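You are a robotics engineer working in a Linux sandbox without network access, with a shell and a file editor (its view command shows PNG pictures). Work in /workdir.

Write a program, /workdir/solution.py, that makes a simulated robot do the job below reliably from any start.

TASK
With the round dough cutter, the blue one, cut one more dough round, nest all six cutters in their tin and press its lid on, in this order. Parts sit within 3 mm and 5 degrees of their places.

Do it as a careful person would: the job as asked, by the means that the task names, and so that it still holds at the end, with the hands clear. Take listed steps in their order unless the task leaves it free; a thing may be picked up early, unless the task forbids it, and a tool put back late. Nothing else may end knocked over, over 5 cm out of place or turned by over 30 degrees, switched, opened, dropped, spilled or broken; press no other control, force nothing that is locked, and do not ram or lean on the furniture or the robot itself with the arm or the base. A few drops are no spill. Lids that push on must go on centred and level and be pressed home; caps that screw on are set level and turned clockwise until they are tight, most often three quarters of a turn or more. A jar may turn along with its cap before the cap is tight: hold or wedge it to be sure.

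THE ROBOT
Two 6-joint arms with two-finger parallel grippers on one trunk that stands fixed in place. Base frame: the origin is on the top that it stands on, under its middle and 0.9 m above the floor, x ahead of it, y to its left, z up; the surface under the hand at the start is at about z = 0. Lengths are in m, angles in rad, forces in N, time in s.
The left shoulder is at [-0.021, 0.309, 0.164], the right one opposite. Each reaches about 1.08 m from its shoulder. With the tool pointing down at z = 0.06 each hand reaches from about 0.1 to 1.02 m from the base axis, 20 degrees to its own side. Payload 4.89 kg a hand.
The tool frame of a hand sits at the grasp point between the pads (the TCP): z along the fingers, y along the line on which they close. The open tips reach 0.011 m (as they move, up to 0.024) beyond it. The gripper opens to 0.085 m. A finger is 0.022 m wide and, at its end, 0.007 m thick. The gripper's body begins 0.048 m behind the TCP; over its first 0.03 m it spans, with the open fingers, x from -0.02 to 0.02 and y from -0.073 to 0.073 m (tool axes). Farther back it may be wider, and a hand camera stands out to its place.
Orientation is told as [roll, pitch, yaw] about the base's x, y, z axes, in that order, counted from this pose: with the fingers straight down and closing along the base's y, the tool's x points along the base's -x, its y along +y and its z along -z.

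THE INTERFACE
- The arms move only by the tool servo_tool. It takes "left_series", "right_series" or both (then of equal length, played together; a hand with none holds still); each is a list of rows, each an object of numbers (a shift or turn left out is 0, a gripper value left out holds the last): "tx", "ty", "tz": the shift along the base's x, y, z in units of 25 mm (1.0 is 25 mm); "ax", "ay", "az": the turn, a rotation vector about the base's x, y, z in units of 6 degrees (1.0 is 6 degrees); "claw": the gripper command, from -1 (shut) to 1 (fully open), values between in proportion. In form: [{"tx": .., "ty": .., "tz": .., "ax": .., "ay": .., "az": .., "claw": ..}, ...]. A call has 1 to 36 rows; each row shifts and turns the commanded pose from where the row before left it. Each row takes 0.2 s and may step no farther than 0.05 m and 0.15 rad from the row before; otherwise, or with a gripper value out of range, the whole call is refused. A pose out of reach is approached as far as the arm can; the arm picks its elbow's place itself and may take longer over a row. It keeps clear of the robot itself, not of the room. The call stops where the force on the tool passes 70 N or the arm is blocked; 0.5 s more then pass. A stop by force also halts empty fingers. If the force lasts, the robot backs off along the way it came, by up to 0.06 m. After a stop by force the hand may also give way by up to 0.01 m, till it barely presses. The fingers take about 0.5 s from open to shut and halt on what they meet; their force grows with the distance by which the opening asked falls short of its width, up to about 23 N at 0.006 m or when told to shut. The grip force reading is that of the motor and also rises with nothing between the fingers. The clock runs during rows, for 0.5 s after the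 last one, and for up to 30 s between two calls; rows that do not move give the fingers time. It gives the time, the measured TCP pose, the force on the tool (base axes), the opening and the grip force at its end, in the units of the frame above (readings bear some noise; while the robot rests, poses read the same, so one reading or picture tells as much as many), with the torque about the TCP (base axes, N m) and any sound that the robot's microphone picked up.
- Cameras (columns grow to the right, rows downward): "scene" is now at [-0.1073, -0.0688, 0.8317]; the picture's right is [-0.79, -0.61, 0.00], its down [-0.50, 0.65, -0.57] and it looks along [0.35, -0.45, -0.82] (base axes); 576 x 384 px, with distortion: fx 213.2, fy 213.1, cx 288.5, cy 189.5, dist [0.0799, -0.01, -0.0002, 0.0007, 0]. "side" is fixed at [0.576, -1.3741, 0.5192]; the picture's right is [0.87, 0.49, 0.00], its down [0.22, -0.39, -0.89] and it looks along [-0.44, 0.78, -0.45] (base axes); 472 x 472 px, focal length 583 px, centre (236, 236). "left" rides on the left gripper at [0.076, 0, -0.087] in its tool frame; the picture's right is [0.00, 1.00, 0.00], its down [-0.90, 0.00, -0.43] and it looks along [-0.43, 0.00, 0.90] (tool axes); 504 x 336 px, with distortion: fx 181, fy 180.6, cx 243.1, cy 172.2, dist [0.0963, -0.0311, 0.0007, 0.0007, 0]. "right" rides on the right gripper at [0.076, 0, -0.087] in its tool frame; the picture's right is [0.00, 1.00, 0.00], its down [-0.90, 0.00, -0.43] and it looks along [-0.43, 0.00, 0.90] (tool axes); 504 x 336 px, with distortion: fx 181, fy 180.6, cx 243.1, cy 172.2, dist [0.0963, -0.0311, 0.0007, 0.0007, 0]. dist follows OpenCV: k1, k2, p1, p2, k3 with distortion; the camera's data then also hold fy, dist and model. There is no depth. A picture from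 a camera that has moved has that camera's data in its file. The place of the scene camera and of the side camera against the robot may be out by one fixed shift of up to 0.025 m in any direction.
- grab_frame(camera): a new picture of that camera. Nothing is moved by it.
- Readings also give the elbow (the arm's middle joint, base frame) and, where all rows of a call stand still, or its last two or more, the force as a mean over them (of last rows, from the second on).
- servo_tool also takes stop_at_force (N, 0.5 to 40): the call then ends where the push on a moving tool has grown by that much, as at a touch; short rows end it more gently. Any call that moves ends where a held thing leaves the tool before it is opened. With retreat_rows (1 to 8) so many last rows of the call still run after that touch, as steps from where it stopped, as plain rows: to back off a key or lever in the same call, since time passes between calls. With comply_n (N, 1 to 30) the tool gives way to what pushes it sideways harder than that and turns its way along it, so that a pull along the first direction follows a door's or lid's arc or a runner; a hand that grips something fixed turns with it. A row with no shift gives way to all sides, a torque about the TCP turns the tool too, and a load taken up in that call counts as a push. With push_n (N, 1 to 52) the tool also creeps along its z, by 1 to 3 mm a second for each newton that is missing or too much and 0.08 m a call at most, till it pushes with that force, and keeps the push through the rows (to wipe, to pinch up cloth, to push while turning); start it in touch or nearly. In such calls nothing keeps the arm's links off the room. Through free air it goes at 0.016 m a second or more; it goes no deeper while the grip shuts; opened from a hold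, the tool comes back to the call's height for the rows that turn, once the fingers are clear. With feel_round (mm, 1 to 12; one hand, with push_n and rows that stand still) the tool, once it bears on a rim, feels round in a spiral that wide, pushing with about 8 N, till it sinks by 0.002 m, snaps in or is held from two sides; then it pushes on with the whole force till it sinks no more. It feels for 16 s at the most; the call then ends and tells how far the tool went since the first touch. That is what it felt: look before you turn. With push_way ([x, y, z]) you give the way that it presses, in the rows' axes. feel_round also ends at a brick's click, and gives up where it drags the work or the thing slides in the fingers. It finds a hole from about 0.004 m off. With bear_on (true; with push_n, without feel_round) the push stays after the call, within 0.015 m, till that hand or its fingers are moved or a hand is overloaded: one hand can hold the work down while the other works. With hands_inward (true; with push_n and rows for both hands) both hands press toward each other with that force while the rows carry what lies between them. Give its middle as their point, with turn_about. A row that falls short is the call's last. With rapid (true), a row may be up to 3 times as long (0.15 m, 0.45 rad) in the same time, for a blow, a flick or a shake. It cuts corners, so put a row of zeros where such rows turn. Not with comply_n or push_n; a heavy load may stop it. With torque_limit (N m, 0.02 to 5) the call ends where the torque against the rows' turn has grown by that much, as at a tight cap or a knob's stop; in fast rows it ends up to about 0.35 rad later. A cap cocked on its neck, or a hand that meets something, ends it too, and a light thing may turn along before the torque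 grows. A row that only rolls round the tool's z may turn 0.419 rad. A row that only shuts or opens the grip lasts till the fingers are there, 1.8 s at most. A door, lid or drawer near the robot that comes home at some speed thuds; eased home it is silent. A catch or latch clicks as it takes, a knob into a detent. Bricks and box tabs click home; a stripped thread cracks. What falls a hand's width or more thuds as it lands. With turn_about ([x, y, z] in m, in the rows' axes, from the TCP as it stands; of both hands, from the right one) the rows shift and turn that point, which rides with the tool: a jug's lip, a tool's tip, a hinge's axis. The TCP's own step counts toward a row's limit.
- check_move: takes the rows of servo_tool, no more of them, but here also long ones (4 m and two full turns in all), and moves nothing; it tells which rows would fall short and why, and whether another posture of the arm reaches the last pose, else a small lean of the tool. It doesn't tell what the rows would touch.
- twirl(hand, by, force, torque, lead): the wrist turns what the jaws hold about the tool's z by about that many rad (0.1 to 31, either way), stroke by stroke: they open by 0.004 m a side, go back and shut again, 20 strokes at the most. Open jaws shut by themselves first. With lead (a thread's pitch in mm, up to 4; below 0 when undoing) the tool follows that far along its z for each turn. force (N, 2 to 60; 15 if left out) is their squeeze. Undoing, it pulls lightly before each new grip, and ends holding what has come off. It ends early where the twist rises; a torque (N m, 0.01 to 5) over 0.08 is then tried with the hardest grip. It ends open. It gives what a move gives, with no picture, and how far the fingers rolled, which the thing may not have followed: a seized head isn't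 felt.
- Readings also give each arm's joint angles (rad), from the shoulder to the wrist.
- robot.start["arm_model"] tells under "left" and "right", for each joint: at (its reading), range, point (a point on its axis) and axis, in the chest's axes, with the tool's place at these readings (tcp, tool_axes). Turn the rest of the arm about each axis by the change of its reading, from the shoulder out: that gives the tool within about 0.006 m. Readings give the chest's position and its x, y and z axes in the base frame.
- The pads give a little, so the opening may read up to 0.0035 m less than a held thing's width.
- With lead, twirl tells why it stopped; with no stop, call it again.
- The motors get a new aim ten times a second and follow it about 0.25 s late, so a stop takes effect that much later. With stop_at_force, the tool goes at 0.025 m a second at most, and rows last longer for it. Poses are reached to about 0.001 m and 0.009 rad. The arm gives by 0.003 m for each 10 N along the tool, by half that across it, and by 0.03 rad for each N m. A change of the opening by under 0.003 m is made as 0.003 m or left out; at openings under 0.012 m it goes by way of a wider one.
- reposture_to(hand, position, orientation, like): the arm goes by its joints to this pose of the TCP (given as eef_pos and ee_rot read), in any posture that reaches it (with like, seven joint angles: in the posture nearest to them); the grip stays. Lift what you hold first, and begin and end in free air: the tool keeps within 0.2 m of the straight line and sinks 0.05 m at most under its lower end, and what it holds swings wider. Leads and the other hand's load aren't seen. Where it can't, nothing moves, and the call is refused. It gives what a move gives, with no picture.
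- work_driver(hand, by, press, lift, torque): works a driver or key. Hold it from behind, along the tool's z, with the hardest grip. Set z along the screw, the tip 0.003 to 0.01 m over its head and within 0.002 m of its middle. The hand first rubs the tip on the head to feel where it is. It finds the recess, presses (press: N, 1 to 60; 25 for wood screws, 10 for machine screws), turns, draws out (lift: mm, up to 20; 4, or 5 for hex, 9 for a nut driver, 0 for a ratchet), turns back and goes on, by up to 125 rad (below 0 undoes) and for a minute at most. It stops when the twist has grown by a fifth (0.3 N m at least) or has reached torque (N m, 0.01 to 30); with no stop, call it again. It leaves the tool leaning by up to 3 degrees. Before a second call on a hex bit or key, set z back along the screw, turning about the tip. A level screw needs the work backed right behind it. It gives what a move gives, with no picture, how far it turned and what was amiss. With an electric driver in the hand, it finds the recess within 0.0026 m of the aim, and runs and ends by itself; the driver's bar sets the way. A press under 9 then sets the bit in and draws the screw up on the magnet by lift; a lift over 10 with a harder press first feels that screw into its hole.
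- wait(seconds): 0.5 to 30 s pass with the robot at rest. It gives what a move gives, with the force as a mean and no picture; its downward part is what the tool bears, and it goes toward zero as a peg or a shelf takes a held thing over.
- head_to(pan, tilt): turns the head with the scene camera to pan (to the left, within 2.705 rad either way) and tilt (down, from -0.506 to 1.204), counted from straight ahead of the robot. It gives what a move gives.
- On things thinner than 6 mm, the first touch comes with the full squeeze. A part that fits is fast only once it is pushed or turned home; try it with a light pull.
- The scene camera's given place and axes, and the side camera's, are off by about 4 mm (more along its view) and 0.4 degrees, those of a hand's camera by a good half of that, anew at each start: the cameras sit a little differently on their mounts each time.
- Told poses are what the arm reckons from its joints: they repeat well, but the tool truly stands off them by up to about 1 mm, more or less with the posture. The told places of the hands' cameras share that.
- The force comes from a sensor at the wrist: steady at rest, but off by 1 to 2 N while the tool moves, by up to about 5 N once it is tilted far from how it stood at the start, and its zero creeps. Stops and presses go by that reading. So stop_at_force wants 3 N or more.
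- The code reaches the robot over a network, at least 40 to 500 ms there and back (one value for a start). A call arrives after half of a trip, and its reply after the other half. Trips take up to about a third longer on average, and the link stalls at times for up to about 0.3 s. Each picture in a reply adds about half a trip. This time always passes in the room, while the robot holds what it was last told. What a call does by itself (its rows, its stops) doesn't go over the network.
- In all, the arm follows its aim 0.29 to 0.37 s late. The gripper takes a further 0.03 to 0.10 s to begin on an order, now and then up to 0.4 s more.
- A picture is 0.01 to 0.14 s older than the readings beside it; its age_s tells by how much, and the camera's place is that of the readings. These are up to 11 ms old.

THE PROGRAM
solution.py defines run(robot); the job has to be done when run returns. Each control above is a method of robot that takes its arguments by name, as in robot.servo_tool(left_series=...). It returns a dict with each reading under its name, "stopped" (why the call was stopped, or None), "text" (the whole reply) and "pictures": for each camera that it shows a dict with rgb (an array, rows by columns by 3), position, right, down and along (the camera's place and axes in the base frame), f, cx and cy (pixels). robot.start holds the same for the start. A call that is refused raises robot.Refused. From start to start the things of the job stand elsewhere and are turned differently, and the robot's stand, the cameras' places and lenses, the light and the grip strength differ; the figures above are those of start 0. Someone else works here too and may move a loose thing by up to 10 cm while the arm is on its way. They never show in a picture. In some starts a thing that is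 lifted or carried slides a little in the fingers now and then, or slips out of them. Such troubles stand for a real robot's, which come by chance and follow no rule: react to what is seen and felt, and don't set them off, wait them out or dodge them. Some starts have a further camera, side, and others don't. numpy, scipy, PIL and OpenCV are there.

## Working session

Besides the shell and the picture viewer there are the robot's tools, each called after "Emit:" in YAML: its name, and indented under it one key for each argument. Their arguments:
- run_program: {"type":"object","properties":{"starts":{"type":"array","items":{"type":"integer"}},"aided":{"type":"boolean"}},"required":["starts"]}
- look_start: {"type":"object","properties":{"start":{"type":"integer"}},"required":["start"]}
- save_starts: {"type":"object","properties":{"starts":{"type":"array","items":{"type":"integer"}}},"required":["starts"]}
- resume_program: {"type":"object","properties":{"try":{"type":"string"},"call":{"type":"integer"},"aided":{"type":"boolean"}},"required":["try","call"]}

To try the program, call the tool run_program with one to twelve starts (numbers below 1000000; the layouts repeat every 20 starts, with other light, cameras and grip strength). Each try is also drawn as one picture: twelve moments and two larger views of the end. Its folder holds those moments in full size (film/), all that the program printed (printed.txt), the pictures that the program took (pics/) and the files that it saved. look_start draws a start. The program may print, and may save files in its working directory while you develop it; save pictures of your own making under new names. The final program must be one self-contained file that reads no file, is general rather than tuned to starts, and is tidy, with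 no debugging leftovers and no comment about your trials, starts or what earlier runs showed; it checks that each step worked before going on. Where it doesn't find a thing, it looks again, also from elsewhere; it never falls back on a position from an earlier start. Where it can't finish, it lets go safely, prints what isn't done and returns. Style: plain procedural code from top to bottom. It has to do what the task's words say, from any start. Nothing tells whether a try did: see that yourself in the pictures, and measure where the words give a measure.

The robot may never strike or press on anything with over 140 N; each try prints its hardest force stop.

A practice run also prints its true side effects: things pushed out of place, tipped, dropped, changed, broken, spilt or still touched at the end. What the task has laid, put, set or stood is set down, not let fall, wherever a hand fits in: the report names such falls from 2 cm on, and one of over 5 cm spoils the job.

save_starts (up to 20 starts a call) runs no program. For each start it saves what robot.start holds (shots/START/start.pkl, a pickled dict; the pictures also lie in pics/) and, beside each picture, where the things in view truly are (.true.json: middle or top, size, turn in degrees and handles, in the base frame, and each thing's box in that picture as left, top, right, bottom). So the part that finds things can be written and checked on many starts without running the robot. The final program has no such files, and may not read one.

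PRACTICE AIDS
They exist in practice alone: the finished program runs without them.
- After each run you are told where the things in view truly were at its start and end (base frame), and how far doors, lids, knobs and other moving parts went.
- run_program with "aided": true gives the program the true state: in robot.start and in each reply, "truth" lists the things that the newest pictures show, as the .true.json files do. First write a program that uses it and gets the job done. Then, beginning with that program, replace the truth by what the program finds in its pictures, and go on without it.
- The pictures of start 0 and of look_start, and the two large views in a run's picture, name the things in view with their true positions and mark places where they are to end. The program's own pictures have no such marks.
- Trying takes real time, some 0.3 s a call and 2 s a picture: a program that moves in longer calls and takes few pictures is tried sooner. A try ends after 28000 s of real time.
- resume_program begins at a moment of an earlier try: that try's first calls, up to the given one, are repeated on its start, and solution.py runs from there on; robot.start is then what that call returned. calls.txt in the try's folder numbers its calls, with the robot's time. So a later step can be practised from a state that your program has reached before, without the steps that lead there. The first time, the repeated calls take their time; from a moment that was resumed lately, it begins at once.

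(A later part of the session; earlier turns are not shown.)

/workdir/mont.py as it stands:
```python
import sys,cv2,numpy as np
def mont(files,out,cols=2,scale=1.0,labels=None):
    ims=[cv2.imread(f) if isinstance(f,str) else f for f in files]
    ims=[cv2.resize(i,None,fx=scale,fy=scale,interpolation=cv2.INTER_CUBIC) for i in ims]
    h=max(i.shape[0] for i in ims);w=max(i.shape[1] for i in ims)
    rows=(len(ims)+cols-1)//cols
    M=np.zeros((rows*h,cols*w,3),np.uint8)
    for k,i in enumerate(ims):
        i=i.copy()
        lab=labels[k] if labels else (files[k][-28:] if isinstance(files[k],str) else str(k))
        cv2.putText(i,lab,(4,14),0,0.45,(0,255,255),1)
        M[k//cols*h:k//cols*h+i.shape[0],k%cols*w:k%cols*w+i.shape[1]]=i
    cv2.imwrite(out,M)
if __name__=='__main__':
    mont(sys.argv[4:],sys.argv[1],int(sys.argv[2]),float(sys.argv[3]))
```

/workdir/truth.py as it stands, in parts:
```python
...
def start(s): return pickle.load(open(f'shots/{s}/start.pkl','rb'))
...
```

```bash
cd /workdir && ls runs/040_start302 runs/040_start302/film && cat tr.py pp.py odd.sh && head -c 9000 runs/040_start302/log.txt
```

```text
runs/040_start302:
calls.txt
film
film.png
log.txt
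pics
pics.pkl
printed.txt
solution.py

runs/040_start302/film:
00_0s.png
01_25s.png
02_51s.png
03_82s.png
04_110s.png
05_148s.png
06_191s.png
07_238s.png
08_297s.png
09_388s.png
10_477s.png
11_576s.png
# true offsets of the cutters from the tin (mm) after each picture in which they changed
import sys
from pp import *
N=['giant','wide','tiny','small','round','large']
for run in sys.argv[1:]:
    T={};last=None
    for k,p in enumerate(pics(run),1):
        T.update({t['name']:t for t in p['truth'] or []})
        if 'cutter tin' not in T: continue
        c=np.array(T['cutter tin']['centre'])
        o={n:((np.array(T[n+' dough cutter']['centre'])-[*c[:2],0.021])*1e3).round().astype(int).tolist() for n in N if n+' dough cutter' in T}
        s='tin %s '%c[:2].tolist()+' '.join('%s%s'%(n[0],v if v[2] else v[:2]) for n,v in o.items() if np.hypot(*v[:2])<70)
        if s!=last: print(run[4:],'p%d'%k,s.replace(', ',','))
        last=s
import pickle,sys,numpy as np
from mont import mont
def pics(run): return pickle.load(open(f'runs/{run}/pics.pkl','rb'))
def show(run,ns,cols=3,scale=1.0,crop=None):
    P=pics(run);ims=[]
    for n in ns:
        im=P[n-1]['pic']['rgb'][:,:,::-1]
        if crop: im=im[crop[0]:crop[1],crop[2]:crop[3]]
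        ims.append(im.copy())
    mont(ims,'v/a.png',cols,scale,[f'p{n}' for n in ns])
if __name__=='__main__':
    crop=(20,270,110,390) if sys.argv[3].endswith('c') else None
    show(sys.argv[1],[int(a) for a in sys.argv[4:]],int(sys.argv[2]),float(sys.argv[3].rstrip('c')),crop)
#!/bin/bash
# irregular events of runs
for r in "$@"; do echo "== $r"; grep -E "\-> False|examine.*None|find.*None|left the tool|shift_from|nest_offset.*None|heard|blocked" runs/$r/log.txt | grep -v "heard: snap" | cut -c1-130; done
[9 c4 p1] spot round [0.36, -0.27] 0.3000 -> ([0.212, -0.414],0.9335) 
[15 c8 p1] go left [0.2629, -0.414, 0.29] 0.0000 0.2618 0.0850 -> False 
[18 c10 p2] spot round [0.212, -0.414] 0.1300 -> ([0.214, -0.416],0.9102) 
[18 c10 p2] fit_circle [0.214, -0.416] 0.0340 0.0291 0.0020 -> ([0.2142, -0.4155],0.0282,1.0000) 
[18 c10 p2] fit_circle [0.218, -0.416] 0.0340 0.0291 0.0020 -> ([0.2142, -0.4155],0.0282,1.0000) 
[18 c10 p2] fit_circle [0.216, -0.4125] 0.0340 0.0291 0.0020 -> ([0.2142, -0.4155],0.0282,1.0000) 
[18 c10 p2] fit_circle [0.212, -0.4125] 0.0340 0.0291 0.0020 -> ([0.2142, -0.4155],0.0282,1.0000) 
[18 c10 p2] fit_circle [0.21, -0.416] 0.0340 0.0291 0.0020 -> ([0.2142, -0.4155],0.0282,1.0000) 
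[18 c10 p2] fit_circle [0.212, -0.4195] 0.0340 0.0291 0.0020 -> ([0.2142, -0.4155],0.0282,1.0000) 
[18 c10 p2] fit_circle [0.216, -0.4195] 0.0340 0.0291 0.0020 -> ([0.2142, -0.4155],0.0282,1.0000) 
[18 c10 p2] measure round [0.214, -0.416] -> [0.2142, -0.4155] err [-2.8, -2.5]
[18 c11 p3] fit_circle [0.2142, -0.4155] 0.0340 0.0291 0.0020 -> ([0.2141, -0.4155],0.0282,1.0000) 
[18 c11 p3] fit_circle [0.2182, -0.4155] 0.0340 0.0291 0.0020 -> ([0.2141, -0.4155],0.0282,1.0000) 
[18 c11 p3] fit_circle [0.2162, -0.412] 0.0340 0.0291 0.0020 -> ([0.2141, -0.4155],0.0282,1.0000) 
[18 c11 p3] fit_circle [0.2122, -0.412] 0.0340 0.0291 0.0020 -> ([0.2141, -0.4155],0.0282,1.0000) 
[18 c11 p3] fit_circle [0.2102, -0.4155] 0.0340 0.0291 0.0020 -> ([0.2141, -0.4155],0.0282,1.0000) 
[18 c11 p3] fit_circle [0.2122, -0.4189] 0.0340 0.0291 0.0020 -> ([0.2141, -0.4155],0.0282,1.0000) 
[18 c11 p3] fit_circle [0.2162, -0.4189] 0.0340 0.0291 0.0020 -> ([0.2141, -0.4155],0.0282,1.0000) 
[18 c11 p3] measure round [0.2142, -0.4155] -> [0.2141, -0.4155] err [-2.9, -2.5]
[18 c11 p3] examine left round [0.212, -0.414] -> [0.2142, -0.4155] 
[18 c11 p3] find left round -> [0.2142, -0.4155] 
[18 c11 p3] dough_around [0.2142, -0.4155] 0.0040 0.0160 -> 0.0000 
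[18 c11 p3] dough_around [0.2142, -0.4155] 0.0372 0.0390 -> 0.1111 
[18 c17 p3] side_for [0.2142, -0.4155] -> 0.8727 
[31 c21 p4] shows round [0.2142, -0.4155] 0.0180 -> True 
[35 c22 p4] feel left [0.2142, -0.4155, 0.034] -2.2689 -0.8727 -> 0.0003 F [-1.1, -1.3, -0.3] z 0.0338
[37 c23 p4] holds left 0.0600 -> True w 0.0571
[37 c23 p4] take_slanted [0.2142, -0.4155] 0.0010 0.8727 -> True 
[37 c24 p4] side_for [0.324, -0.076] -> 1.5708 
[37 c25 p4] STOP stopped in row 2 (left hand): the held thing left the tool; the commanded pose is now the measured one
[41 c26 p4] holds left 0.0600 -> False w 0.0
[41 c26 p4] holds left 0.0600 -> False w 0.0
[45 c28 p4] move_slanted [0.324, -0.076] 0.0080 1.5708 -> False 
[50 c30 p5] spot round [0.2146, -0.4153] 0.1300 -> ([0.2126, -0.4153],0.8973) 
[50 c30 p5] fit_circle [0.2126, -0.4153] 0.0340 0.0291 0.0020 -> ([0.2127, -0.4143],0.0282,1.0000) 
[50 c30 p5] fit_circle [0.2166, -0.4153] 0.0340 0.0291 0.0020 -> ([0.2127, -0.4143],0.0282,1.0000) 
[50 c30 p5] fit_circle [0.2146, -0.4118] 0.0340 0.0291 0.0020 -> ([0.2127, -0.4143],0.0282,1.0000) 
[50 c30 p5] fit_circle [0.2106, -0.4118] 0.0340 0.0291 0.0020 -> ([0.2127, -0.4143],0.0282,1.0000) 
[50 c30 p5] fit_circle [0.2086, -0.4153] 0.0340 0.0291 0.0020 -> ([0.2127, -0.4143],0.0282,1.0000) 
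[50 c30 p5] fit_circle [0.2106, -0.4188] 0.0340 0.0291 0.0020 -> ([0.2127, -0.4143],0.0282,1.0000) 
[50 c30 p5] fit_circle [0.2146, -0.4188] 0.0340 0.0291 0.0020 -> ([0.2127, -0.4143],0.0282,1.0000) 
[50 c30 p5] measure round [0.2126, -0.4153] -> [0.2127, -0.4143] err [-3.3, -2.3]
[50 c31 p6] fit_circle [0.2127, -0.4143] 0.0340 0.0291 0.0020 -> ([0.2128, -0.4143],0.0282,1.0000) 
[50 c31 p6] fit_circle [0.2167, -0.4143] 0.0340 0.0291 0.0020 -> ([0.2128, -0.4143],0.0282,1.0000) 
[50 c31 p6] fit_circle [0.2147, -0.4108] 0.0340 0.0291 0.0020 -> ([0.2127, -0.4143],0.0282,1.0000) 
[50 c31 p6] fit_circle [0.2107, -0.4108] 0.0340 0.0291 0.0020 -> ([0.2127, -0.4143],0.0282,1.0000) 
[50 c31 p6] fit_circle [0.2087, -0.4143] 0.0340 0.0291 0.0020 -> ([0.2127, -0.4143],0.0282,1.0000) 
[50 c31 p6] fit_circle [0.2107, -0.4177] 0.0340 0.0291 0.0020 -> ([0.2128, -0.4143],0.0282,1.0000) 
[50 c31 p6] fit_circle [0.2147, -0.4177] 0.0340 0.0291 0.0020 -> ([0.2127, -0.4143],0.0282,1.0000) 
[50 c31 p6] measure round [0.2127, -0.4143] -> [0.2128, -0.4143] err [-3.2, -2.3]
[50 c31 p6] examine left round [0.2146, -0.4153] -> [0.2127, -0.4143] 
[50 c31 p6] find left round -> [0.2127, -0.4143] 
[50 c31 p6] dough_around [0.2127, -0.4143] 0.0040 0.0160 -> 0.0000 
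[50 c31 p6] dough_around [0.2127, -0.4143] 0.0372 0.0390 -> 0.0833 
[50 c37 p6] side_for [0.2127, -0.4143] -> 0.8727 
[64 c41 p7] shows round [0.2127, -0.4143] 0.0180 -> True 
[68 c42 p7] feel left [0.2127, -0.4143, 0.034] -2.2689 -0.8727 -> 0.0005 F [-0.5, -1.3, 0.0] z 0.0337
[70 c43 p7] holds left 0.0600 -> True w 0.0592
[70 c43 p7] take_slanted [0.2127, -0.4143] 0.0010 0.8727 -> True 
[70 c44 p7] side_for [0.324, -0.076] -> 1.5708 
[72 c45 p7] holds left 0.0600 -> True w 0.0592
[76 c46 p7] holds left 0.0600 -> True w 0.0592
[76 c47 p7] STOP stopped in row 1 (left hand): the force on the tool changed by as much as was asked; the commanded pose now li
[78 c47 p7] feel left [0.324, -0.076, 0.04] -1.5708 -0.8727 -> 0.0025 F [0.1, -1.4, -1.6] z 0.0424
[82 c49 p7] move_slanted [0.324, -0.076] 0.0080 1.5708 -> True 
[86 c51 p8] spot round [0.3243, -0.0756] 0.1300 -> ([0.3223, -0.0736],0.8208) 
[86 c51 p8] fit_circle [0.3223, -0.0736] 0.0340 0.0291 0.0020 -> ([0.3227, -0.0742],0.0293,0.9889) 
[86 c51 p8] fit_circle [0.3263, -0.0736] 0.0340 0.0291 0.0020 -> ([0.3227, -0.0742],0.0293,0.9889) 
[86 c51 p8] fit_circle [0.3243, -0.0701] 0.0340 0.0291 0.0020 -> ([0.3227, -0.0742],0.0293,0.9889) 
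[86 c51 p8] fit_circle [0.3203, -0.0701] 0.0340 0.0291 0.0020 -> ([0.3227, -0.0742],0.0293,0.9889) 
[86 c51 p8] fit_circle [0.3183, -0.0736] 0.0340 0.0291 0.0020 -> ([0.3227, -0.0742],0.0293,0.9889) 
[86 c51 p8] fit_circle [0.3203, -0.0771] 0.0340 0.0291 0.0020 -> ([0.3227, -0.0742],0.0293,0.9889) 
[86 c51 p8] fit_circle [0.3243, -0.0771] 0.0340 0.0291 0.0020 -> ([0.3227, -0.0742],0.0293,0.9889) 
[86 c51 p8] measure round [0.3223, -0.0736] -> [0.3227, -0.0742] err [-2.3, -2.2]
[86 c52 p9] fit_circle [0.3227, -0.0742] 0.0340 0.0291 0.0020 -> ([0.3226, -0.0742],0.0293,0.9778) 
[86 c52 p9] fit_circle [0.3267, -0.0742] 0.0340 0.0291 0.0020 -> ([0.3226, -0.0742],0.0293,0.9778) 
[86 c52 p9] fit_circle [0.3247, -0.0707] 0.0340 0.0291 0.0020 -> ([0.3226, -0.0742],0.0293,0.9778) 
[86 c52 p9] fit_circle [0.3207, -0.0707] 0.0340 0.0291 0.0020 -> ([0.3226, -0.0742],0.0293,0.9778) 
[86 c52 p9] fit_circle [0.3187, -0.0742] 0.0340 0.0291 0.0020 -> ([0.3226, -0.0742],0.0293,0.9778) 
[86 c52 p9] fit_circle [0.3207, -0.0776] 0.0340 0.0291 0.0020 -> ([0.3226, -0.0742],0.0293,0.9778) 
[86 c52 p9] fit_circle [0.3247, -0.0776] 0.0340 0.0291 0.0020 -> ([0.3226, -0.0742],0.0293,0.9778) 
[86 c52 p9] measure round [0.3227, -0.0742] -> [0.3226, -0.0742] err [-2.4, -2.2]
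[86 c52 p9] examine left round [0.3243, -0.0756] -> [0.3227, -0.0742] 
[86 c52 p9] find left round -> [0.3227, -0.0742] 
[86 c52 p9] dough_around [0.3227, -0.0742] 0.0040 0.0160 -> 1.0000 
[86 c53 p9] side_for [0.3227, -0.0742] -> 1.5708 
[96 c57 p10] shows round [0.3227, -0.0742] 0.0250 -> True 
[100 c58 p10] feel left [0.3227, -0.0742, 0.041] -1.5708 -0.8727 -> 0.0002 F [0.1, -1.9, -1.3] z 0.041
[102 c59 p10] holds left 0.0600 -> True w 0.0598
[102 c59 p10] take_slanted [0.3227, -0.0742] 0.0080 1.5708 -> True 
[117 c63 p10] feel right [0.3227, -0.1282, 0.066] 0.0000 0 -> 0.0005 F [-0.7, 0.0, -0.6] z 0.0658
[120 c64 p10] feel right [0.3227, -0.1282, 0.0215] 0.0000 0 -> 0.0002 F [-0.3, 0.5, 0.3] z 0.0215
[120 c64 p10] finger_in [0.3227, -0.0742] 1.5708 -> True 
[120 c64 p10] holds left 0.0600 -> True w 0.0598
[120 c65 p10] STOP stopped in row 1 (left hand): the force on the tool changed by as much as was asked; the commanded pose now li
[122 c65 p10] feel left [0.3227, -0.0742, 0.024] -1.5708 -0.8727 -> 0.0109 F [0.8, -0.8, 1.2] z 0.0348
[122 c65 p10] press_through [0.3227, -0.0742] 1.5708 -> True 
[141 c72 p10] side_for [0.328, -0.45] -> 1.5708 
[143 c73 p10] holds left 0.0600 -> True w 0.0598
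[147 c74 p10] holds left 0.0600 -> True w 0.0598
[150 c75 p10] feel left [0.328, -0.45, 0.033] -1.5708 -0.8727 -> 0.0006 F [-0.2, -1.6, 0.8] z 0.0333
[153 c77 p10] move_slanted [0.328, -0.45] 0.0010 1.5708 -> True 
[158 c79 p11] fit_circle [0.3227, -0.0742] 0.0080 0.0290 0.0012 -> ([0.3181, -0.0753],0.0261,0.4667) 
[158 c79 p11] round_is_cut [0.3227, -0.0742] -> False 
[167 c83 p12] spot tin [0.17, -0.78] 0.3000 -> ([0.186, -0.582],0.7806) 
[167 c83 p12] spot lid [0.17, -0.78] 0.3000 -> ([0.058, -0.884],0.9486) 
[167 c83 p12] spot giant [0.17, -0.78] 0.3000 -> ([0.014, -0.656],0.7970) 
[167 c83 p12] spot wide [0.17, -0.78] 0.3000 -> ([0.166, -0.712],0.9981) 
[167 c83 p12] spot tiny [0.17, -0.78] 0.3000 -> ([0.34, -0.564],0.2685) 
[167 c83 p12] spot small [0.17, -0.78] 0.3000 -> ([0.312, -0.636],0.9957) 
[1
```

```bash
cd /workdir && grep -v fit_circle runs/040_start302/log.txt | sed -n 48,140p | cut -c1-190; python3 tr.py 040_start302; python3 pp.py 040_start302 3 1.0 9 10 11 21 22 23 24 25 26
```

```text
[102 c59 p10] take_slanted [0.3227, -0.0742] 0.0080 1.5708 -> True 
[117 c63 p10] feel right [0.3227, -0.1282, 0.066] 0.0000 0 -> 0.0005 F [-0.7, 0.0, -0.6] z 0.0658
[120 c64 p10] feel right [0.3227, -0.1282, 0.0215] 0.0000 0 -> 0.0002 F [-0.3, 0.5, 0.3] z 0.0215
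[120 c64 p10] finger_in [0.3227, -0.0742] 1.5708 -> True 
[120 c64 p10] holds left 0.0600 -> True w 0.0598
[120 c65 p10] STOP stopped in row 1 (left hand): the force on the tool changed by as much as was asked; the commanded pose now li
[122 c65 p10] feel left [0.3227, -0.0742, 0.024] -1.5708 -0.8727 -> 0.0109 F [0.8, -0.8, 1.2] z 0.0348
[122 c65 p10] press_through [0.3227, -0.0742] 1.5708 -> True 
[141 c72 p10] side_for [0.328, -0.45] -> 1.5708 
[143 c73 p10] holds left 0.0600 -> True w 0.0598
[147 c74 p10] holds left 0.0600 -> True w 0.0598
[150 c75 p10] feel left [0.328, -0.45, 0.033] -1.5708 -0.8727 -> 0.0006 F [-0.2, -1.6, 0.8] z 0.0333
[153 c77 p10] move_slanted [0.328, -0.45] 0.0010 1.5708 -> True 
[158 c79 p11] round_is_cut [0.3227, -0.0742] -> False 
[167 c83 p12] spot tin [0.17, -0.78] 0.3000 -> ([0.186, -0.582],0.7806) 
[167 c83 p12] spot lid [0.17, -0.78] 0.3000 -> ([0.058, -0.884],0.9486) 
[167 c83 p12] spot giant [0.17, -0.78] 0.3000 -> ([0.014, -0.656],0.7970) 
[167 c83 p12] spot wide [0.17, -0.78] 0.3000 -> ([0.166, -0.712],0.9981) 
[167 c83 p12] spot tiny [0.17, -0.78] 0.3000 -> ([0.34, -0.564],0.2685) 
[167 c83 p12] spot small [0.17, -0.78] 0.3000 -> ([0.312, -0.636],0.9957) 
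[167 c83 p12] spot large [0.17, -0.78] 0.3000 -> ([0.274, -0.772],0.9936) 
[171 c85 p13] spot tin [0.02, -0.74] 0.3000 -> ([0.19, -0.584],0.6574) 
[171 c85 p13] spot lid [0.02, -0.74] 0.3000 -> ([0.062, -0.886],0.9788) 
[171 c85 p13] spot giant [0.02, -0.74] 0.3000 -> ([0.016, -0.66],0.9615) 
[171 c85 p13] spot wide [0.02, -0.74] 0.3000 -> ([0.168, -0.714],0.9994) 
[171 c85 p13] spot tiny [0.02, -0.74] 0.3000 -> ([0.062, -0.884],0.1822) 
[171 c85 p13] spot small [0.02, -0.74] 0.3000 -> ([0.07, -0.878],0.2636) 
[171 c85 p13] spot large [0.02, -0.74] 0.3000 -> ([0.274, -0.774],0.2351) 
[175 c87 p14] spot tin [0.3, -0.56] 0.3000 -> ([0.182, -0.584],0.8199) 
[175 c87 p14] spot lid [0.3, -0.56] 0.3000 -> ([0.178, -0.294],0.4110) 
[175 c87 p14] spot giant [0.3, -0.56] 0.3000 -> ([0.016, -0.654],0.2912) 
[175 c87 p14] spot wide [0.3, -0.56] 0.3000 -> ([0.162, -0.712],0.9905) 
[175 c87 p14] spot tiny [0.3, -0.56] 0.3000 -> ([0.354, -0.546],0.9987) 
[175 c87 p14] spot small [0.3, -0.56] 0.3000 -> ([0.31, -0.636],0.9966) 
[175 c87 p14] spot large [0.3, -0.56] 0.3000 -> ([0.272, -0.774],0.9603) 
[183 c90 p15] spot lid [0.062, -0.886] 0.1300 -> ([0.058, -0.882],0.9800) 
[183 c90 p15] measure lid [0.058, -0.882] -> [0.0588, -0.8823] err [2.8, 0.7]
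[183 c91 p16] measure lid [0.0588, -0.8823] -> [0.0587, -0.8823] err [2.7, 0.7]
[183 c91 p16] examine right lid [0.062, -0.886] -> [0.0588, -0.8823] 
[183 c91 p16] find right lid -> [0.0588, -0.8823] 
[191 c93 p17] spot lid [0.0588, -0.8823] 0.1300 -> ([0.0528, -0.8823],0.9758) 
[191 c93 p17] measure lid [0.0528, -0.8823] -> [0.0523, -0.8818] err [-3.7, 1.2]
[191 c94 p18] measure lid [0.0523, -0.8818] -> [0.0522, -0.8818] err [-3.8, 1.2]
[191 c94 p18] examine right lid [0.0588, -0.8823] -0.0027 -> [0.0523, -0.8818] 
[191 c94 p18] calibrate_camera -> None 
[196 c96 p19] spot tin [0.182, -0.584] 0.1300 -> ([0.184, -0.586],0.6428) 
[196 c96 p19] measure tin [0.184, -0.586] -> [0.1834, -0.5869] err [0.4, 1.1]
[196 c97 p20] measure tin [0.1834, -0.5869] -> [0.1834, -0.5869] err [0.4, 1.1]
[196 c97 p20] examine right tin [0.182, -0.584] -> [0.1834, -0.5869] 
[196 c97 p20] find right tin -> [0.1834, -0.5869] 
[200 c99 p21] spot giant [0.016, -0.66] 0.1300 -> ([0.012, -0.66],0.9871) 
[200 c99 p21] measure giant [0.012, -0.66] -> [0.0122, -0.6598] err [0.2, 0.2]
[200 c100 p22] measure giant [0.0122, -0.6598] -> [0.0122, -0.6599] err [0.2, 0.1]
[200 c100 p22] examine right giant [0.016, -0.66] -> [0.0122, -0.6598] 
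[200 c100 p22] find right giant -> [0.0122, -0.6598] 
[200 c100 p22] spot round [0.0122, -0.6598] 0.1600 -> ([0.0542, -0.8038],0.2680) 
[200 c100 p22] spot lid [0.0122, -0.6598] 0.1600 -> ([0.0602, -0.8118],0.2391) 
[200 c100 p22] spot wide [0.0122, -0.6598] 0.1600 -> ([0.1622, -0.7138],0.8343) 
[200 c100 p22] spot small [0.0122, -0.6598] 0.1600 -> ([-0.1438, -0.6398],0.0035) 
[200 c100 p22] spot large [0.0122, -0.6598] 0.1600 -> ([-0.0878, -0.7558],0.0000) 
[200 c100 p22] spot tiny [0.0122, -0.6598] 0.1600 -> ([0.0622, -0.7438],0.0000) 
[212 c105 p22] feel right [0.0022, -0.7101, 0.0464] -3.3384 0.0000 -> 0.0007 F [-0.2, -0.1, -0.1] z 0.0467
[214 c106 p22] holds right 0.0035 -> True w 0.0037
[214 c106 p22] take_cutter giant [0.0122, -0.6598] 0.0000 -3.3384 0.0000 0.0140 -> True 
[214 c107 p22] STOP stopped in row 3 (right hand): the held thing left the tool; the commanded pose is now the measured one
[216 c107 p22] holds right 0.0035 -> False w 0.0
[216 c107 p22] holds right 0.0035 -> False w 0.0
[216 c107 p22] carry 0.0035 -> False 
[219 c108 p22] put_in_tin giant [0.0122, -0.6598] 0 -> False 
[227 c111 p23] spot tin [0.1834, -0.5869] 0.1300 -> ([0.1834, -0.5869],0.6447) 
[227 c111 p23] measure tin [0.1834, -0.5869] -> [0.1832, -0.5863] err [0.2, 1.7]
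[227 c112 p24] measure tin [0.1832, -0.5863] -> [0.1832, -0.5863] err [0.2, 1.7]
[227 c112 p24] examine right tin [0.1834, -0.5869] -> [0.1832, -0.5863] 
[227 c112 p24] find right tin -> [0.1832, -0.5863] 
[227 c112 p24] nest_offset giant [0.1832, -0.5863] -> None 
[233 c114 p25] spot giant [0.0022, -0.7101] 0.1300 -> ([-0.0138, -0.6781],0.9558) 
[238 c116 p26] spot giant [-0.0138, -0.6781] 0.1300 -> ([-0.0118, -0.6781],0.9856) 
[238 c116 p26] measure giant [-0.0118, -0.6781] -> [-0.0128, -0.6787] err [0.2, 1.3]
[238 c117 p27] measure giant [-0.0128, -0.6787] -> [-0.0128, -0.6787] err [0.2, 1.3]
[238 c117 p27] examine right giant [0.0022, -0.7101] -> [-0.0128, -0.6787] 
[238 c117 p27] find right giant -> [-0.0128, -0.6787] 
[238 c117 p27] spot round [-0.0128, -0.6787] 0.1600 -> ([0.1412, -0.6627],0.2257) 
[238 c117 p27] spot lid [-0.0128, -0.6787] 0.1600 -> ([-0.0048, -0.8367],0.1993) 
[238 c117 p27] spot wide [-0.0128, -0.6787] 0.1600 -> ([0.1332, -0.6527],0.1808) 
[238 c117 p27] spot small [-0.0128, -0.6787] 0.1600 -> ([-0.1688, -0.6467],0.0145) 
[238 c117 p27] spot large [-0.0128, -0.6787] 0.1600 -> ([-0.1728, -0.6787],0.0000) 
[238 c117 p27] spot tiny [-0.0128, -0.6787] 0.1600 -> ([-0.0708, -0.6327],0.0000) 
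[245 c119 p27] feel right [-0.0002, -0.7283, 0.0464] -2.8923 0.0000 -> 0.0005 F [-0.2, 0.4, -0.1] z 0.0464
[246 c120 p27] holds right 0.0035 -> True w 0.0037
[246 c120 p27] take_cutter giant [-0.0128, -0.6787] 0.0000 -2.8923 0.0000 0.0140 -> True 
[248 c121 p27] holds right 0.0035 -> True w 0.0037
[251 c122 p27] holds right 0.0035 -> True w 0.0037
[251 c122 p27] carry 0.0035 -> True 
start302 p1 tin [0.183,-0.588] 
start302 p28 tin [0.183,-0.588] g[0,2,56]
start302 p29 tin [0.183,-0.588] g[1,1]
start302 p40 tin [0.183,-0.588] g[1,1] w[1,2,56]
start302 p41 tin [0.183,-0.588] g[1,1] w[0,1]
start302 p51 tin [0.183,-0.588] g[1,1] w[0,1] t[1,1,56]
start302 p52 tin [0.183,-0.588] g[1,1] w[0,1] t[1,1]
start302 p62 tin [0.183,-0.588] g[1,1] w[0,1] t[1,1] s[0,2,56]
start302 p63 tin [0.183,-0.588] g[1,1] w[1,1] t[1,1] s[1,2]
start302 p72 tin [0.183,-0.588] g[1,1] w[1,1] t[1,1] s[1,0]
start302 p79 tin [0.183,-0.588] g[0,1] w[0,0] t[1,1] s[0,0] r[1,0,57]
start302 p80 tin [0.183,-0.588] g[-1,3] w[-2,6] t[7,0] s[9,-1] r[3,-5,19]
```

View /workdir/runs/040_start302/film.png

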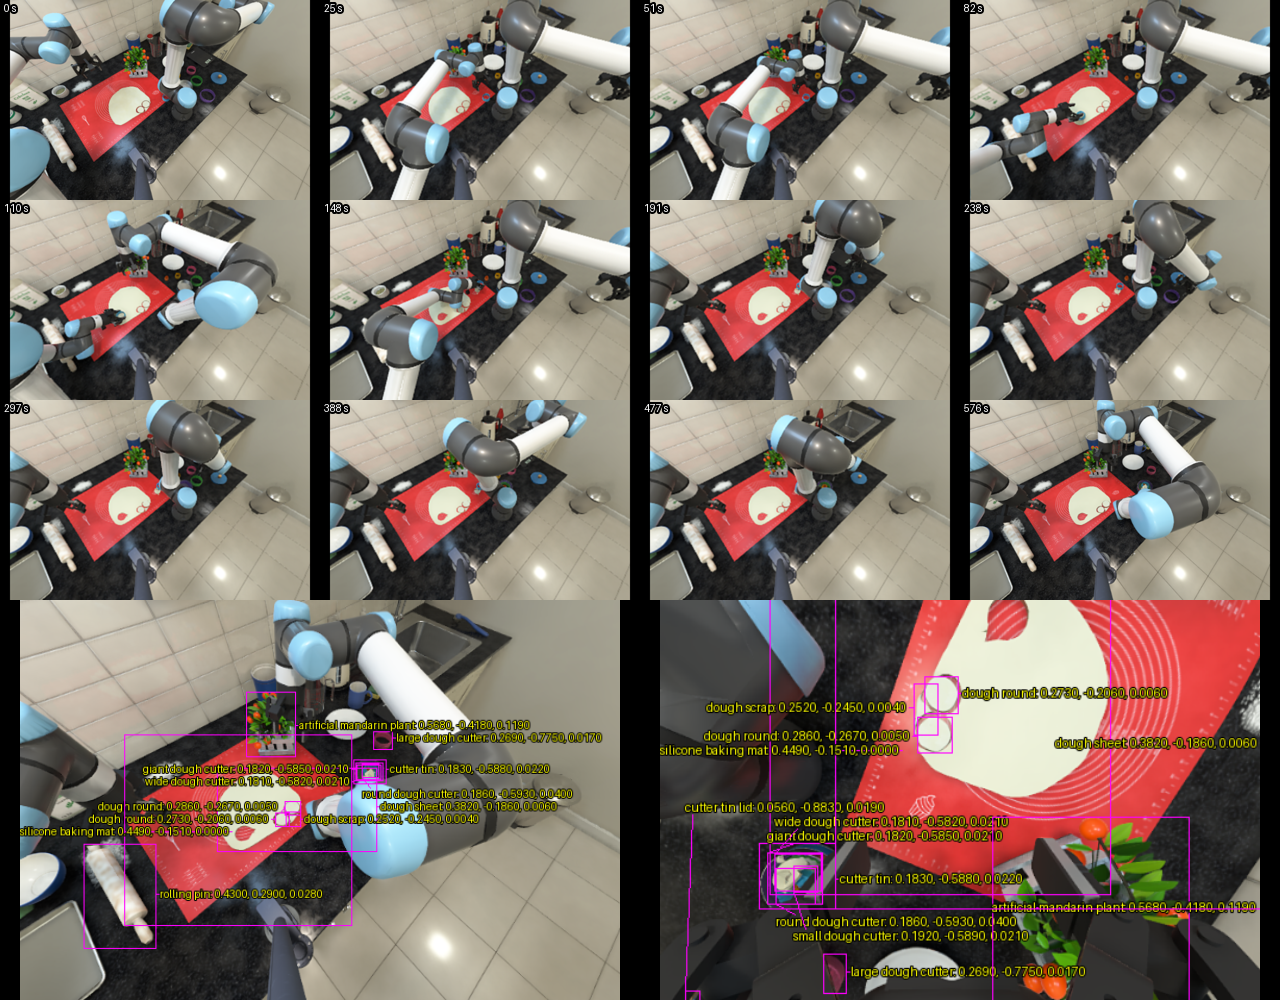

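View /workdir/v/a.png

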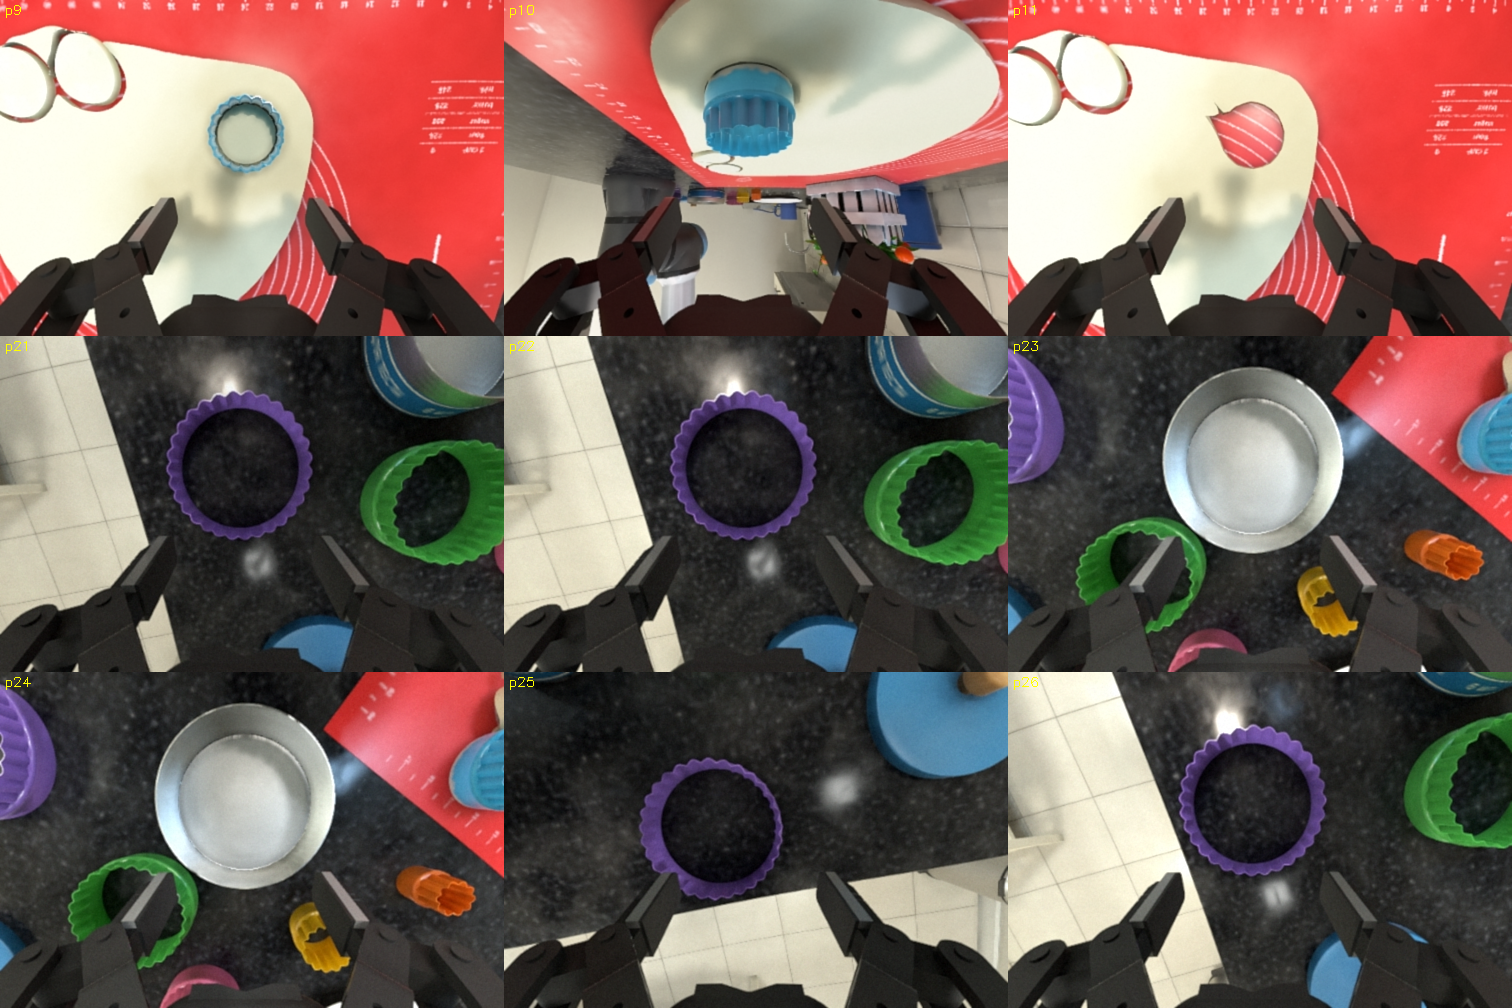

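```bash
cd /workdir && sed -n 55,80p runs/040_start302/calls.txt | cut -c1-260; cat dbg.py; cat mk.sh; cat setup_probe.py; cat cuts.py
```

```text
55 94.9 s servo_tool
56 96.3 s servo_tool
57 96.8 s grab_frame
58 100.1 s servo_tool
59 102.0 s servo_tool
60 110.4 s servo_tool
61 112.3 s servo_tool
62 114.6 s servo_tool
63 117.6 s servo_tool
64 120.5 s servo_tool
65 122.5 s servo_tool
66 124.3 s servo_tool
67 126.0 s servo_tool
68 127.5 s servo_tool
69 130.7 s servo_tool
70 139.2 s servo_tool
71 141.4 s servo_tool
72 142.0 s check_move
73 143.3 s servo_tool
74 147.9 s servo_tool
75 150.0 s servo_tool
76 151.7 s servo_tool
77 153.9 s servo_tool
78 158.2 s servo_tool
79 158.8 s grab_frame
80 160.8 s servo_tool


# ======== practice wrapper
import pickle as _pk, sys as _sys, traceback as _tb
_run = run
_G = SimpleNamespace(n=0, truth={}, pics=[], log=[], calls=0)
def _log(*a): _G.log.append('[%d c%d p%d] ' % (now.reply['clock'], _G.calls, _G.n) + ' '.join(str(x) for x in a))
def _fmt(x):
    if isinstance(x, np.ndarray): return str(np.round(x, 4).tolist())
    if isinstance(x, float): return '%.4f' % x
    if isinstance(x, tuple): return '(' + ','.join(_fmt(i) for i in x) + ')'
    if isinstance(x, (dict, SimpleNamespace)): return '.'
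    return str(x)
def _wrap(name):
    f = globals()[name]
    def g(*a, **k):
        r = f(*a, **k)
        extra = ''
        if name in ('measure', 'nest_offset') and r is not None:
            key = {'tin': 'cutter tin', 'lid': 'cutter tin lid'}.get(a[1], a[1] + ' dough cutter')
            if key in _G.truth:
                t = np.array(_G.truth[key]['centre'][:2])
                if name == 'nest_offset': t = t - _G.truth['cutter tin']['centre'][:2]
                extra = 'err %s' % ((r - t) * 1e3).round(1).tolist()
        if name in ('feel',): extra = 'F %s z %s' % (now.reply[a[0] + '_force'], now.reply[a[0] + '_eef_pos'][2])
        if name in ('holds',): extra = 'w %s' % width(a[0])
        if name == 'go' and r: return r
        _log(name, *[_fmt(x) for x in a if not isinstance(x, (dict, SimpleNamespace, tuple)) and np.ndim(x) < 2], '->', _fmt(r), extra)
        return r
    globals()[name] = g
for _n in _WRAP:
    if _n in globals(): _wrap(_n)
class _Proxy:
    def __init__(s, r): s.r = r; s.start = r.start; s.Refused = r.Refused
    def __getattr__(s, k):
        f = getattr(s.r, k)
        def g(**kw):
            r = f(**kw); _G.calls += 1
            if r.get('truth'): _G.truth.update({t['name']: t for t in r['truth']})
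            if k == 'grab_frame':
                _G.n += 1
                _G.pics.append(dict(pic=r['pictures'][kw['camera']], truth=r.get('truth'), cam=kw['camera'], shift=now.camera_shift[kw['camera']], call=_G.calls,
                                    last={a: b for a, b in now.reply.items() if a not in ('pictures', 'truth', 'arm_model')}))
            else:
                if r.get('stopped'): _log('STOP', r['stopped'][:110])
                for l in r['text'].split('\n'):
                    if l.startswith('heard'): _log(l)
            return r
        return g
def run(robot):
    try:
        _run(_Proxy(robot))
    except Exception:
        print(_tb.format_exc()[-400:])
    finally:
        _pk.dump(_G.pics, open('pics.pkl', 'wb')); open('log.txt', 'w').write('\n'.join(_G.log) + '\n')
#!/bin/bash
cd /workdir
(cat core.py; echo "_WRAP='go feel holds spot measure nest_offset fit_circle dough_around side_for take_slanted move_slanted examine find shows put_lid_on check_nest carry finger_in press_through round_is_cut take_cutter tin_is_there put_in_tin shift_from_inside shift_from_outside shift_from_above nest calibrate_camera take_lid press_home'.split()"; cat dbg.py; [ -n "$1" ] && cat $1) > solution.py
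python3 -c "import ast;ast.parse(open('solution.py').read())"
def _setup(robot, shift, nested, places):
    now.robot, now.reply, now.camera_shift = robot, robot.start, {'left': np.zeros(3), 'right': np.array(shift)}
    now.places, now.nested, now.landing_errors, now.doubts = {k: np.array(v) for k, v in places.items()}, list(nested), [], []
_P101=dict(tin=(0.183,-0.681),giant=(0.026,-0.779),wide=(0.162,-0.815),large=(0.277,-0.885),small=(0.298,-0.721),tiny=(0.348,-0.653),lid=(0.055,-0.974),round=(0.329,-0.5))
def _T(n):
    t=_G.truth.get({'tin':'cutter tin','lid':'cutter tin lid'}.get(n,n+' dough cutter'),{})
    return t.get('centre'),t.get('tilt',0)
def _drop(name,at,moving=True):
    """takes the cutter and opens the fingers on the way past `at`"""
    c=find('right',name)
    if c is None: return False
    yaw=grasp_yaws(name,c)[0]
    if not take_cutter(name,c,0,yaw,0,0.014): return False
    h=CARRY+CUTTERS[name].hold
    go('right',*cutter_pose(name,c,h,yaw,0))
    rows=rows_to('right',*cutter_pose(name,np.array(at),h,tin_yaw(name),0),None,0.03)
    if not moving: rows+=[row()]*3
    rows[-1]['claw']=row(opening=max(0.013,width('right')+0.006))['claw']
    play('right',rows+[row()]*3)
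    now.places[name]=np.array(at); rise('right',0.17)
    return True
import sys,glob,cv2
from mont import mont
ims=[];lab=[]
for r in sorted(glob.glob('runs/%s*'%sys.argv[1])):
    f=sorted(glob.glob(r+'/pics/*left.png')+glob.glob(r+'/pics/*left.jpg'))
    im=cv2.imread(f[-1]); ims.append(im[30:240,130:370].copy()); lab.append(r.split('start')[1])
mont(ims,'v/a.png',5 if len(ims)<=10 else 6,1.0,lab)
```

```bash
cd /workdir && cat > probe.py <<'E'
def run(robot):
    out={}
    for cam in ('left','right','scene'):
        r=robot.grab_frame(camera=cam)
        cv2.imwrite(f'my_{cam}.png', r['pictures'][cam]['rgb'][:,:,::-1])
        for t in r.get('truth') or []:
            if 'dough' in t['name'] and ('round' in t['name'] or 'sheet' in t['name'] or 'scrap' in t['name']): out[t['name']+str(np.round(t['centre'][:2],1))]={k:v for k,v in t.items() if k not in ('box','name')}
    for k,v in out.items(): print(k,v)
    print({k:v for k,v in robot.start.items() if k.endswith(('pos','rot','force','width','torque'))})
E
./mk.sh probe.py; grep -h "feel left.*0.024\]" runs/0{38,40}_*/log.txt | cut -c1-140; for r in runs/0{38,40}_*; do grep -h -B8 "press_through" $r/log.txt | grep "feel left.*0.04[01]" | cut -c1-120; done
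```

```text
[68 c36 p7] feel left [0.325, -0.1697, 0.024] -1.5708 -0.8727 -> 0.0100 F [-0.8, -2.4, 1.7] z 0.034
[40 c19 p4] feel left [0.3043, -0.2338, 0.024] -1.2217 -0.8727 -> 0.0101 F [-1.0, 0.4, 4.4] z 0.0341
[43 c19 p4] feel left [0.3064, -0.2338, 0.024] -1.2217 -0.8727 -> 0.0090 F [-0.1, 0.3, 1.3] z 0.0329
[42 c20 p4] feel left [0.3027, -0.2353, 0.024] -1.2217 -0.8727 -> 0.0105 F [3.4, 2.7, 2.7] z 0.0345
[77 c45 p7] feel left [0.3249, -0.0739, 0.024] -1.5708 -0.8727 -> 0.0128 F [0.3, 1.2, 1.9] z 0.0368
[79 c46 p7] feel left [0.3249, -0.0739, 0.024] -1.5708 -0.8727 -> 0.0125 F [-0.3, 1.3, 2.4] z 0.0365
[42 c20 p4] feel left [0.3011, -0.2329, 0.024] -1.2217 -0.8727 -> 0.0103 F [-2.4, -0.9, 3.8] z 0.0342
[71 c36 p7] feel left [0.3283, -0.1729, 0.024] -1.5708 -0.8727 -> 0.0098 F [-0.5, 3.0, 1.2] z 0.0338
[44 c19 p4] feel left [0.3083, -0.2307, 0.024] -1.3963 -0.8727 -> 0.0113 F [0.1, 0.5, 4.2] z 0.0353
[45 c20 p4] feel left [0.3083, -0.2307, 0.024] -1.3963 -0.8727 -> 0.0098 F [-3.3, -1.4, 24.2] z 0.0338
[40 c19 p4] feel left [0.3058, -0.2315, 0.024] -1.2217 -0.8727 -> 0.0095 F [-0.7, -0.6, -2.4] z 0.0334
[39 c19 p4] feel left [0.3027, -0.2305, 0.024] -1.2217 -0.8727 -> 0.0090 F [2.5, 1.7, 3.6] z 0.033
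[41 c20 p4] feel left [0.3038, -0.2341, 0.024] -1.2217 -0.8727 -> 0.0090 F [1.2, 0.0, 2.8] z 0.033
[37 c19 p4] feel left [0.3044, -0.2822, 0.024] -1.2217 -0.8727 -> 0.0101 F [-2.1, -0.1, 2.6] z 0.0341
[39 c19 p4] feel left [0.3042, -0.2313, 0.024] -1.2217 -0.8727 -> 0.0096 F [1.7, 0.9, 5.5] z 0.0335
[43 c20 p4] feel left [0.3028, -0.235, 0.024] -1.2217 -0.8727 -> 0.0117 F [0.2, 2.7, 2.9] z 0.0356
[45 c21 p4] feel left [0.3028, -0.235, 0.024] -1.2217 -0.8727 -> 0.0105 F [1.6, 5.7, 24.0] z 0.0345
[122 c65 p10] feel left [0.3227, -0.0742, 0.024] -1.5708 -0.8727 -> 0.0109 F [0.8, -0.8, 1.2] z 0.0348
[41 c20 p4] feel left [0.303, -0.2311, 0.024] -1.2217 -0.8727 -> 0.0100 F [-1.2, -0.3, 2.1] z 0.034
[70 c36 p7] feel left [0.3242, -0.1704, 0.024] -1.5708 -0.8727 -> 0.0113 F [-0.4, -3.6, 1.7] z 0.0353
[72 c37 p7] feel left [0.3242, -0.1704, 0.024] -1.5708 -0.8727 -> 0.0112 F [0.5, -1.7, 2.2] z 0.0352
[39 c20 p4] feel left [0.3087, -0.2286, 0.024] -1.3963 -0.8727 -> 0.0081 F [0.4, -1.3, 1.4] z 0.032
[38 c20 p4] feel left [0.3077, -0.2338, 0.024] -1.2217 -0.8727 -> 0.0099 F [-0.4, -2.7, 2.3] z 0.0339
[43 c20 p4] feel left [0.302, -0.2292, 0.024] -1.2217 -0.8727 -> 0.0100 F [1.2, 2.3, 2.1] z 0.0339
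[42 c19 p4] feel left [0.3046, -0.2309, 0.024] -1.2217 -0.8727 -> 0.0073 F [0.7, -1.9, 19.5] z 0.0312
[37 c19 p4] feel left [0.3062, -0.2843, 0.024] -1.2217 -0.8727 -> 0.0097 F [0.5, 1.1, 2.8] z 0.0337
[40 c20 p4] feel left [0.3031, -0.1286, 0.024] -1.2217 -0.8727 -> 0.0095 F [-0.4, -0.8, 0.7] z 0.0335
[68 c39 p7] feel left [0.3271, -0.0787, 0.024] -1.5708 -0.8727 -> 0.0102 F [-0.7, 0.8, 1.3] z 0.0342
[70 c40 p7] feel left [0.3271, -0.0787, 0.024] -1.5708 -0.8727 -> 0.0085 F [-3.4, -1.9, 25.3] z 0.0325
[23 c13 p4] feel left [0.3046, -0.2309, 0.041] -1.2217 -0.8727 -> 0.0008 F [1.4, 0.2, 2.5] z 0.0403
```

Emit:
resume_program:
  try: "040_start302"
  call: 66
  aided: true

```text
start 302: the program ran to its end; ended at 127 s after 3 calls; force stops 0; side effects: cutter is still touched; dough sheet is still touched; picture: runs/041_start302/film.png
truly, at the start (base frame, m): round dough cutter middle [0.217, -0.413, 0.018], turned -105.0 degrees; dough sheet middle [0.389, -0.166, 0.004]; cutter tin middle [0.183, -0.588, 0.022], turned -92.0 degrees; giant dough cutter middle [0.012, -0.66, 0.017], turned 120.0 degrees; wide dough cutter middle [0.162, -0.715, 0.017], turned -90.0 degrees; large dough cutter middle [0.269, -0.775, 0.017], turned -21.0 degrees; small dough cutter middle [0.307, -0.64, 0.017], turned -106.0 degrees; tiny dough cutter middle [0.352, -0.55, 0.017], turned 74.0 degrees; cutter tin lid middle [0.056, -0.883, 0.019], turned -126.0 degrees; kitchen scale tare button middle [0.234, -1.025, 0.019], slid to -0.0 (shut 0.0, open 0.002); silicone baking mat middle [0.45, -0.15, 0.0], its own corners [[0.199, 0.2, 0.0], [0.198, -0.5, 0.0], [0.701, -0.5, 0.0], [0.702, 0.2, 0.0]], 99% lying open; kitchen scale middle [0.32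, -0.97, 0.009], turned -90.0 degrees; artificial mandarin plant middle [0.568, -0.418, 0.119], turned -40.0 degrees; dough round middle [0.274, -0.204, 0.006]; mug middle [0.51, -0.885, 0.048], turned -150.0 degrees; dough round middle [0.284, -0.264, 0.005]
truly, at the end (base frame, m): round dough cutter middle [0.321, -0.073, 0.036], turned -79.0 degrees; dough sheet middle [0.389, -0.166, 0.005]; cutter tin middle [0.183, -0.588, 0.022], turned -92.0 degrees; giant dough cutter middle [0.012, -0.66, 0.017], turned 120.0 degrees; wide dough cutter middle [0.162, -0.715, 0.017], turned -90.0 degrees; large dough cutter middle [0.269, -0.775, 0.017], turned -21.0 degrees; small dough cutter middle [0.307, -0.64, 0.017], turned -106.0 degrees; tiny dough cutter middle [0.352, -0.55, 0.017], turned 74.0 degrees; cutter tin lid middle [0.056, -0.883, 0.019], turned -126.0 degrees; dough round middle [0.273, -0.204, 0.006]; silicone baking mat middle [0.449, -0.151, 0.0], its own corners [[0.198, 0.198, 0.0], [0.199, -0.5, 0.0], [0.701, -0.5, 0.0], [0.698, 0.198, 0.0]], 99% lying open; dough scrap middle [0.252, -0.245, 0.004]; dough round middle [0.284, -0.264, 0.005]; rolling pin middle [0.43, 0.29, 0.028], turned 2.0 degrees; artificial mandarin plant middle [0.568, -0.418, 0.119], turned -40.0 degrees
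truly, parts that move: kitchen scale tare button slides from 0 (shut) to 2 (open) mm: -0 at the start, -0 to -0 on the way, -0 at the end
round dough cutter[ 0.3 -0.1] {'centre': [0.321, -0.073, 0.036], 'size': [0.061, 0.061, 0.034], 'yaw': -79.0, 'tilt': 2, 'foot_top_z': [0.018, 0.054]}
dough sheet[ 0.4 -0.2] {'centre': [0.389, -0.166, 0.005], 'corners': [[0.494, -0.28, 0.008], [0.481, -0.067, 0.008], [0.274, -0.032, 0.008], [0.267, -0.294, 0.008]], 'top_z': 0.036}
dough round[ 0.3 -0.2] {'centre': [0.273, -0.204, 0.006], 'corners': [[0.294, -0.188, 0.009], [0.259, -0.183, 0.007], [0.253, -0.22, 0.01], [0.288, -0.225, 0.009]], 'top_z': 0.015}
dough scrap[ 0.3 -0.2] {'centre': [0.252, -0.245, 0.004], 'corners': [[0.256, -0.279, 0.007], [0.268, -0.234, 0.001], [0.241, -0.22, 0.007], [0.255, -0.279, 0.007]], 'top_z': 0.007}
dough round[ 0.3 -0.3] {'centre': [0.284, -0.264, 0.005], 'corners': [[0.305, -0.281, 0.001], [0.306, -0.246, 0.005], [0.265, -0.244, 0.005], [0.264, -0.284, 0.005]], 'top_z': 0.009}
{'left_eef_pos': [0.321, -0.0738, 0.0508], 'left_ee_rot': [-0.004, -0.864, -1.567], 'left_force': [-0.3, -1.4, -2.2], 'left_ft_torque': [-0.05, -0.05, -0.02], 'left_width': 0.0598, 'left_gripper_force': 44.0, 'right_eef_pos': [0.323, -0.1282, 0.022], 'right_ee_rot': [0.003, 0.0, 0.002], 'right_force': [-0.3, 0.4, 0.8], 'right_ft_torque': [-0.05, -0.02, 0.0], 'right_width': 0.0853, 'right_gripper_force': 0.3}
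```

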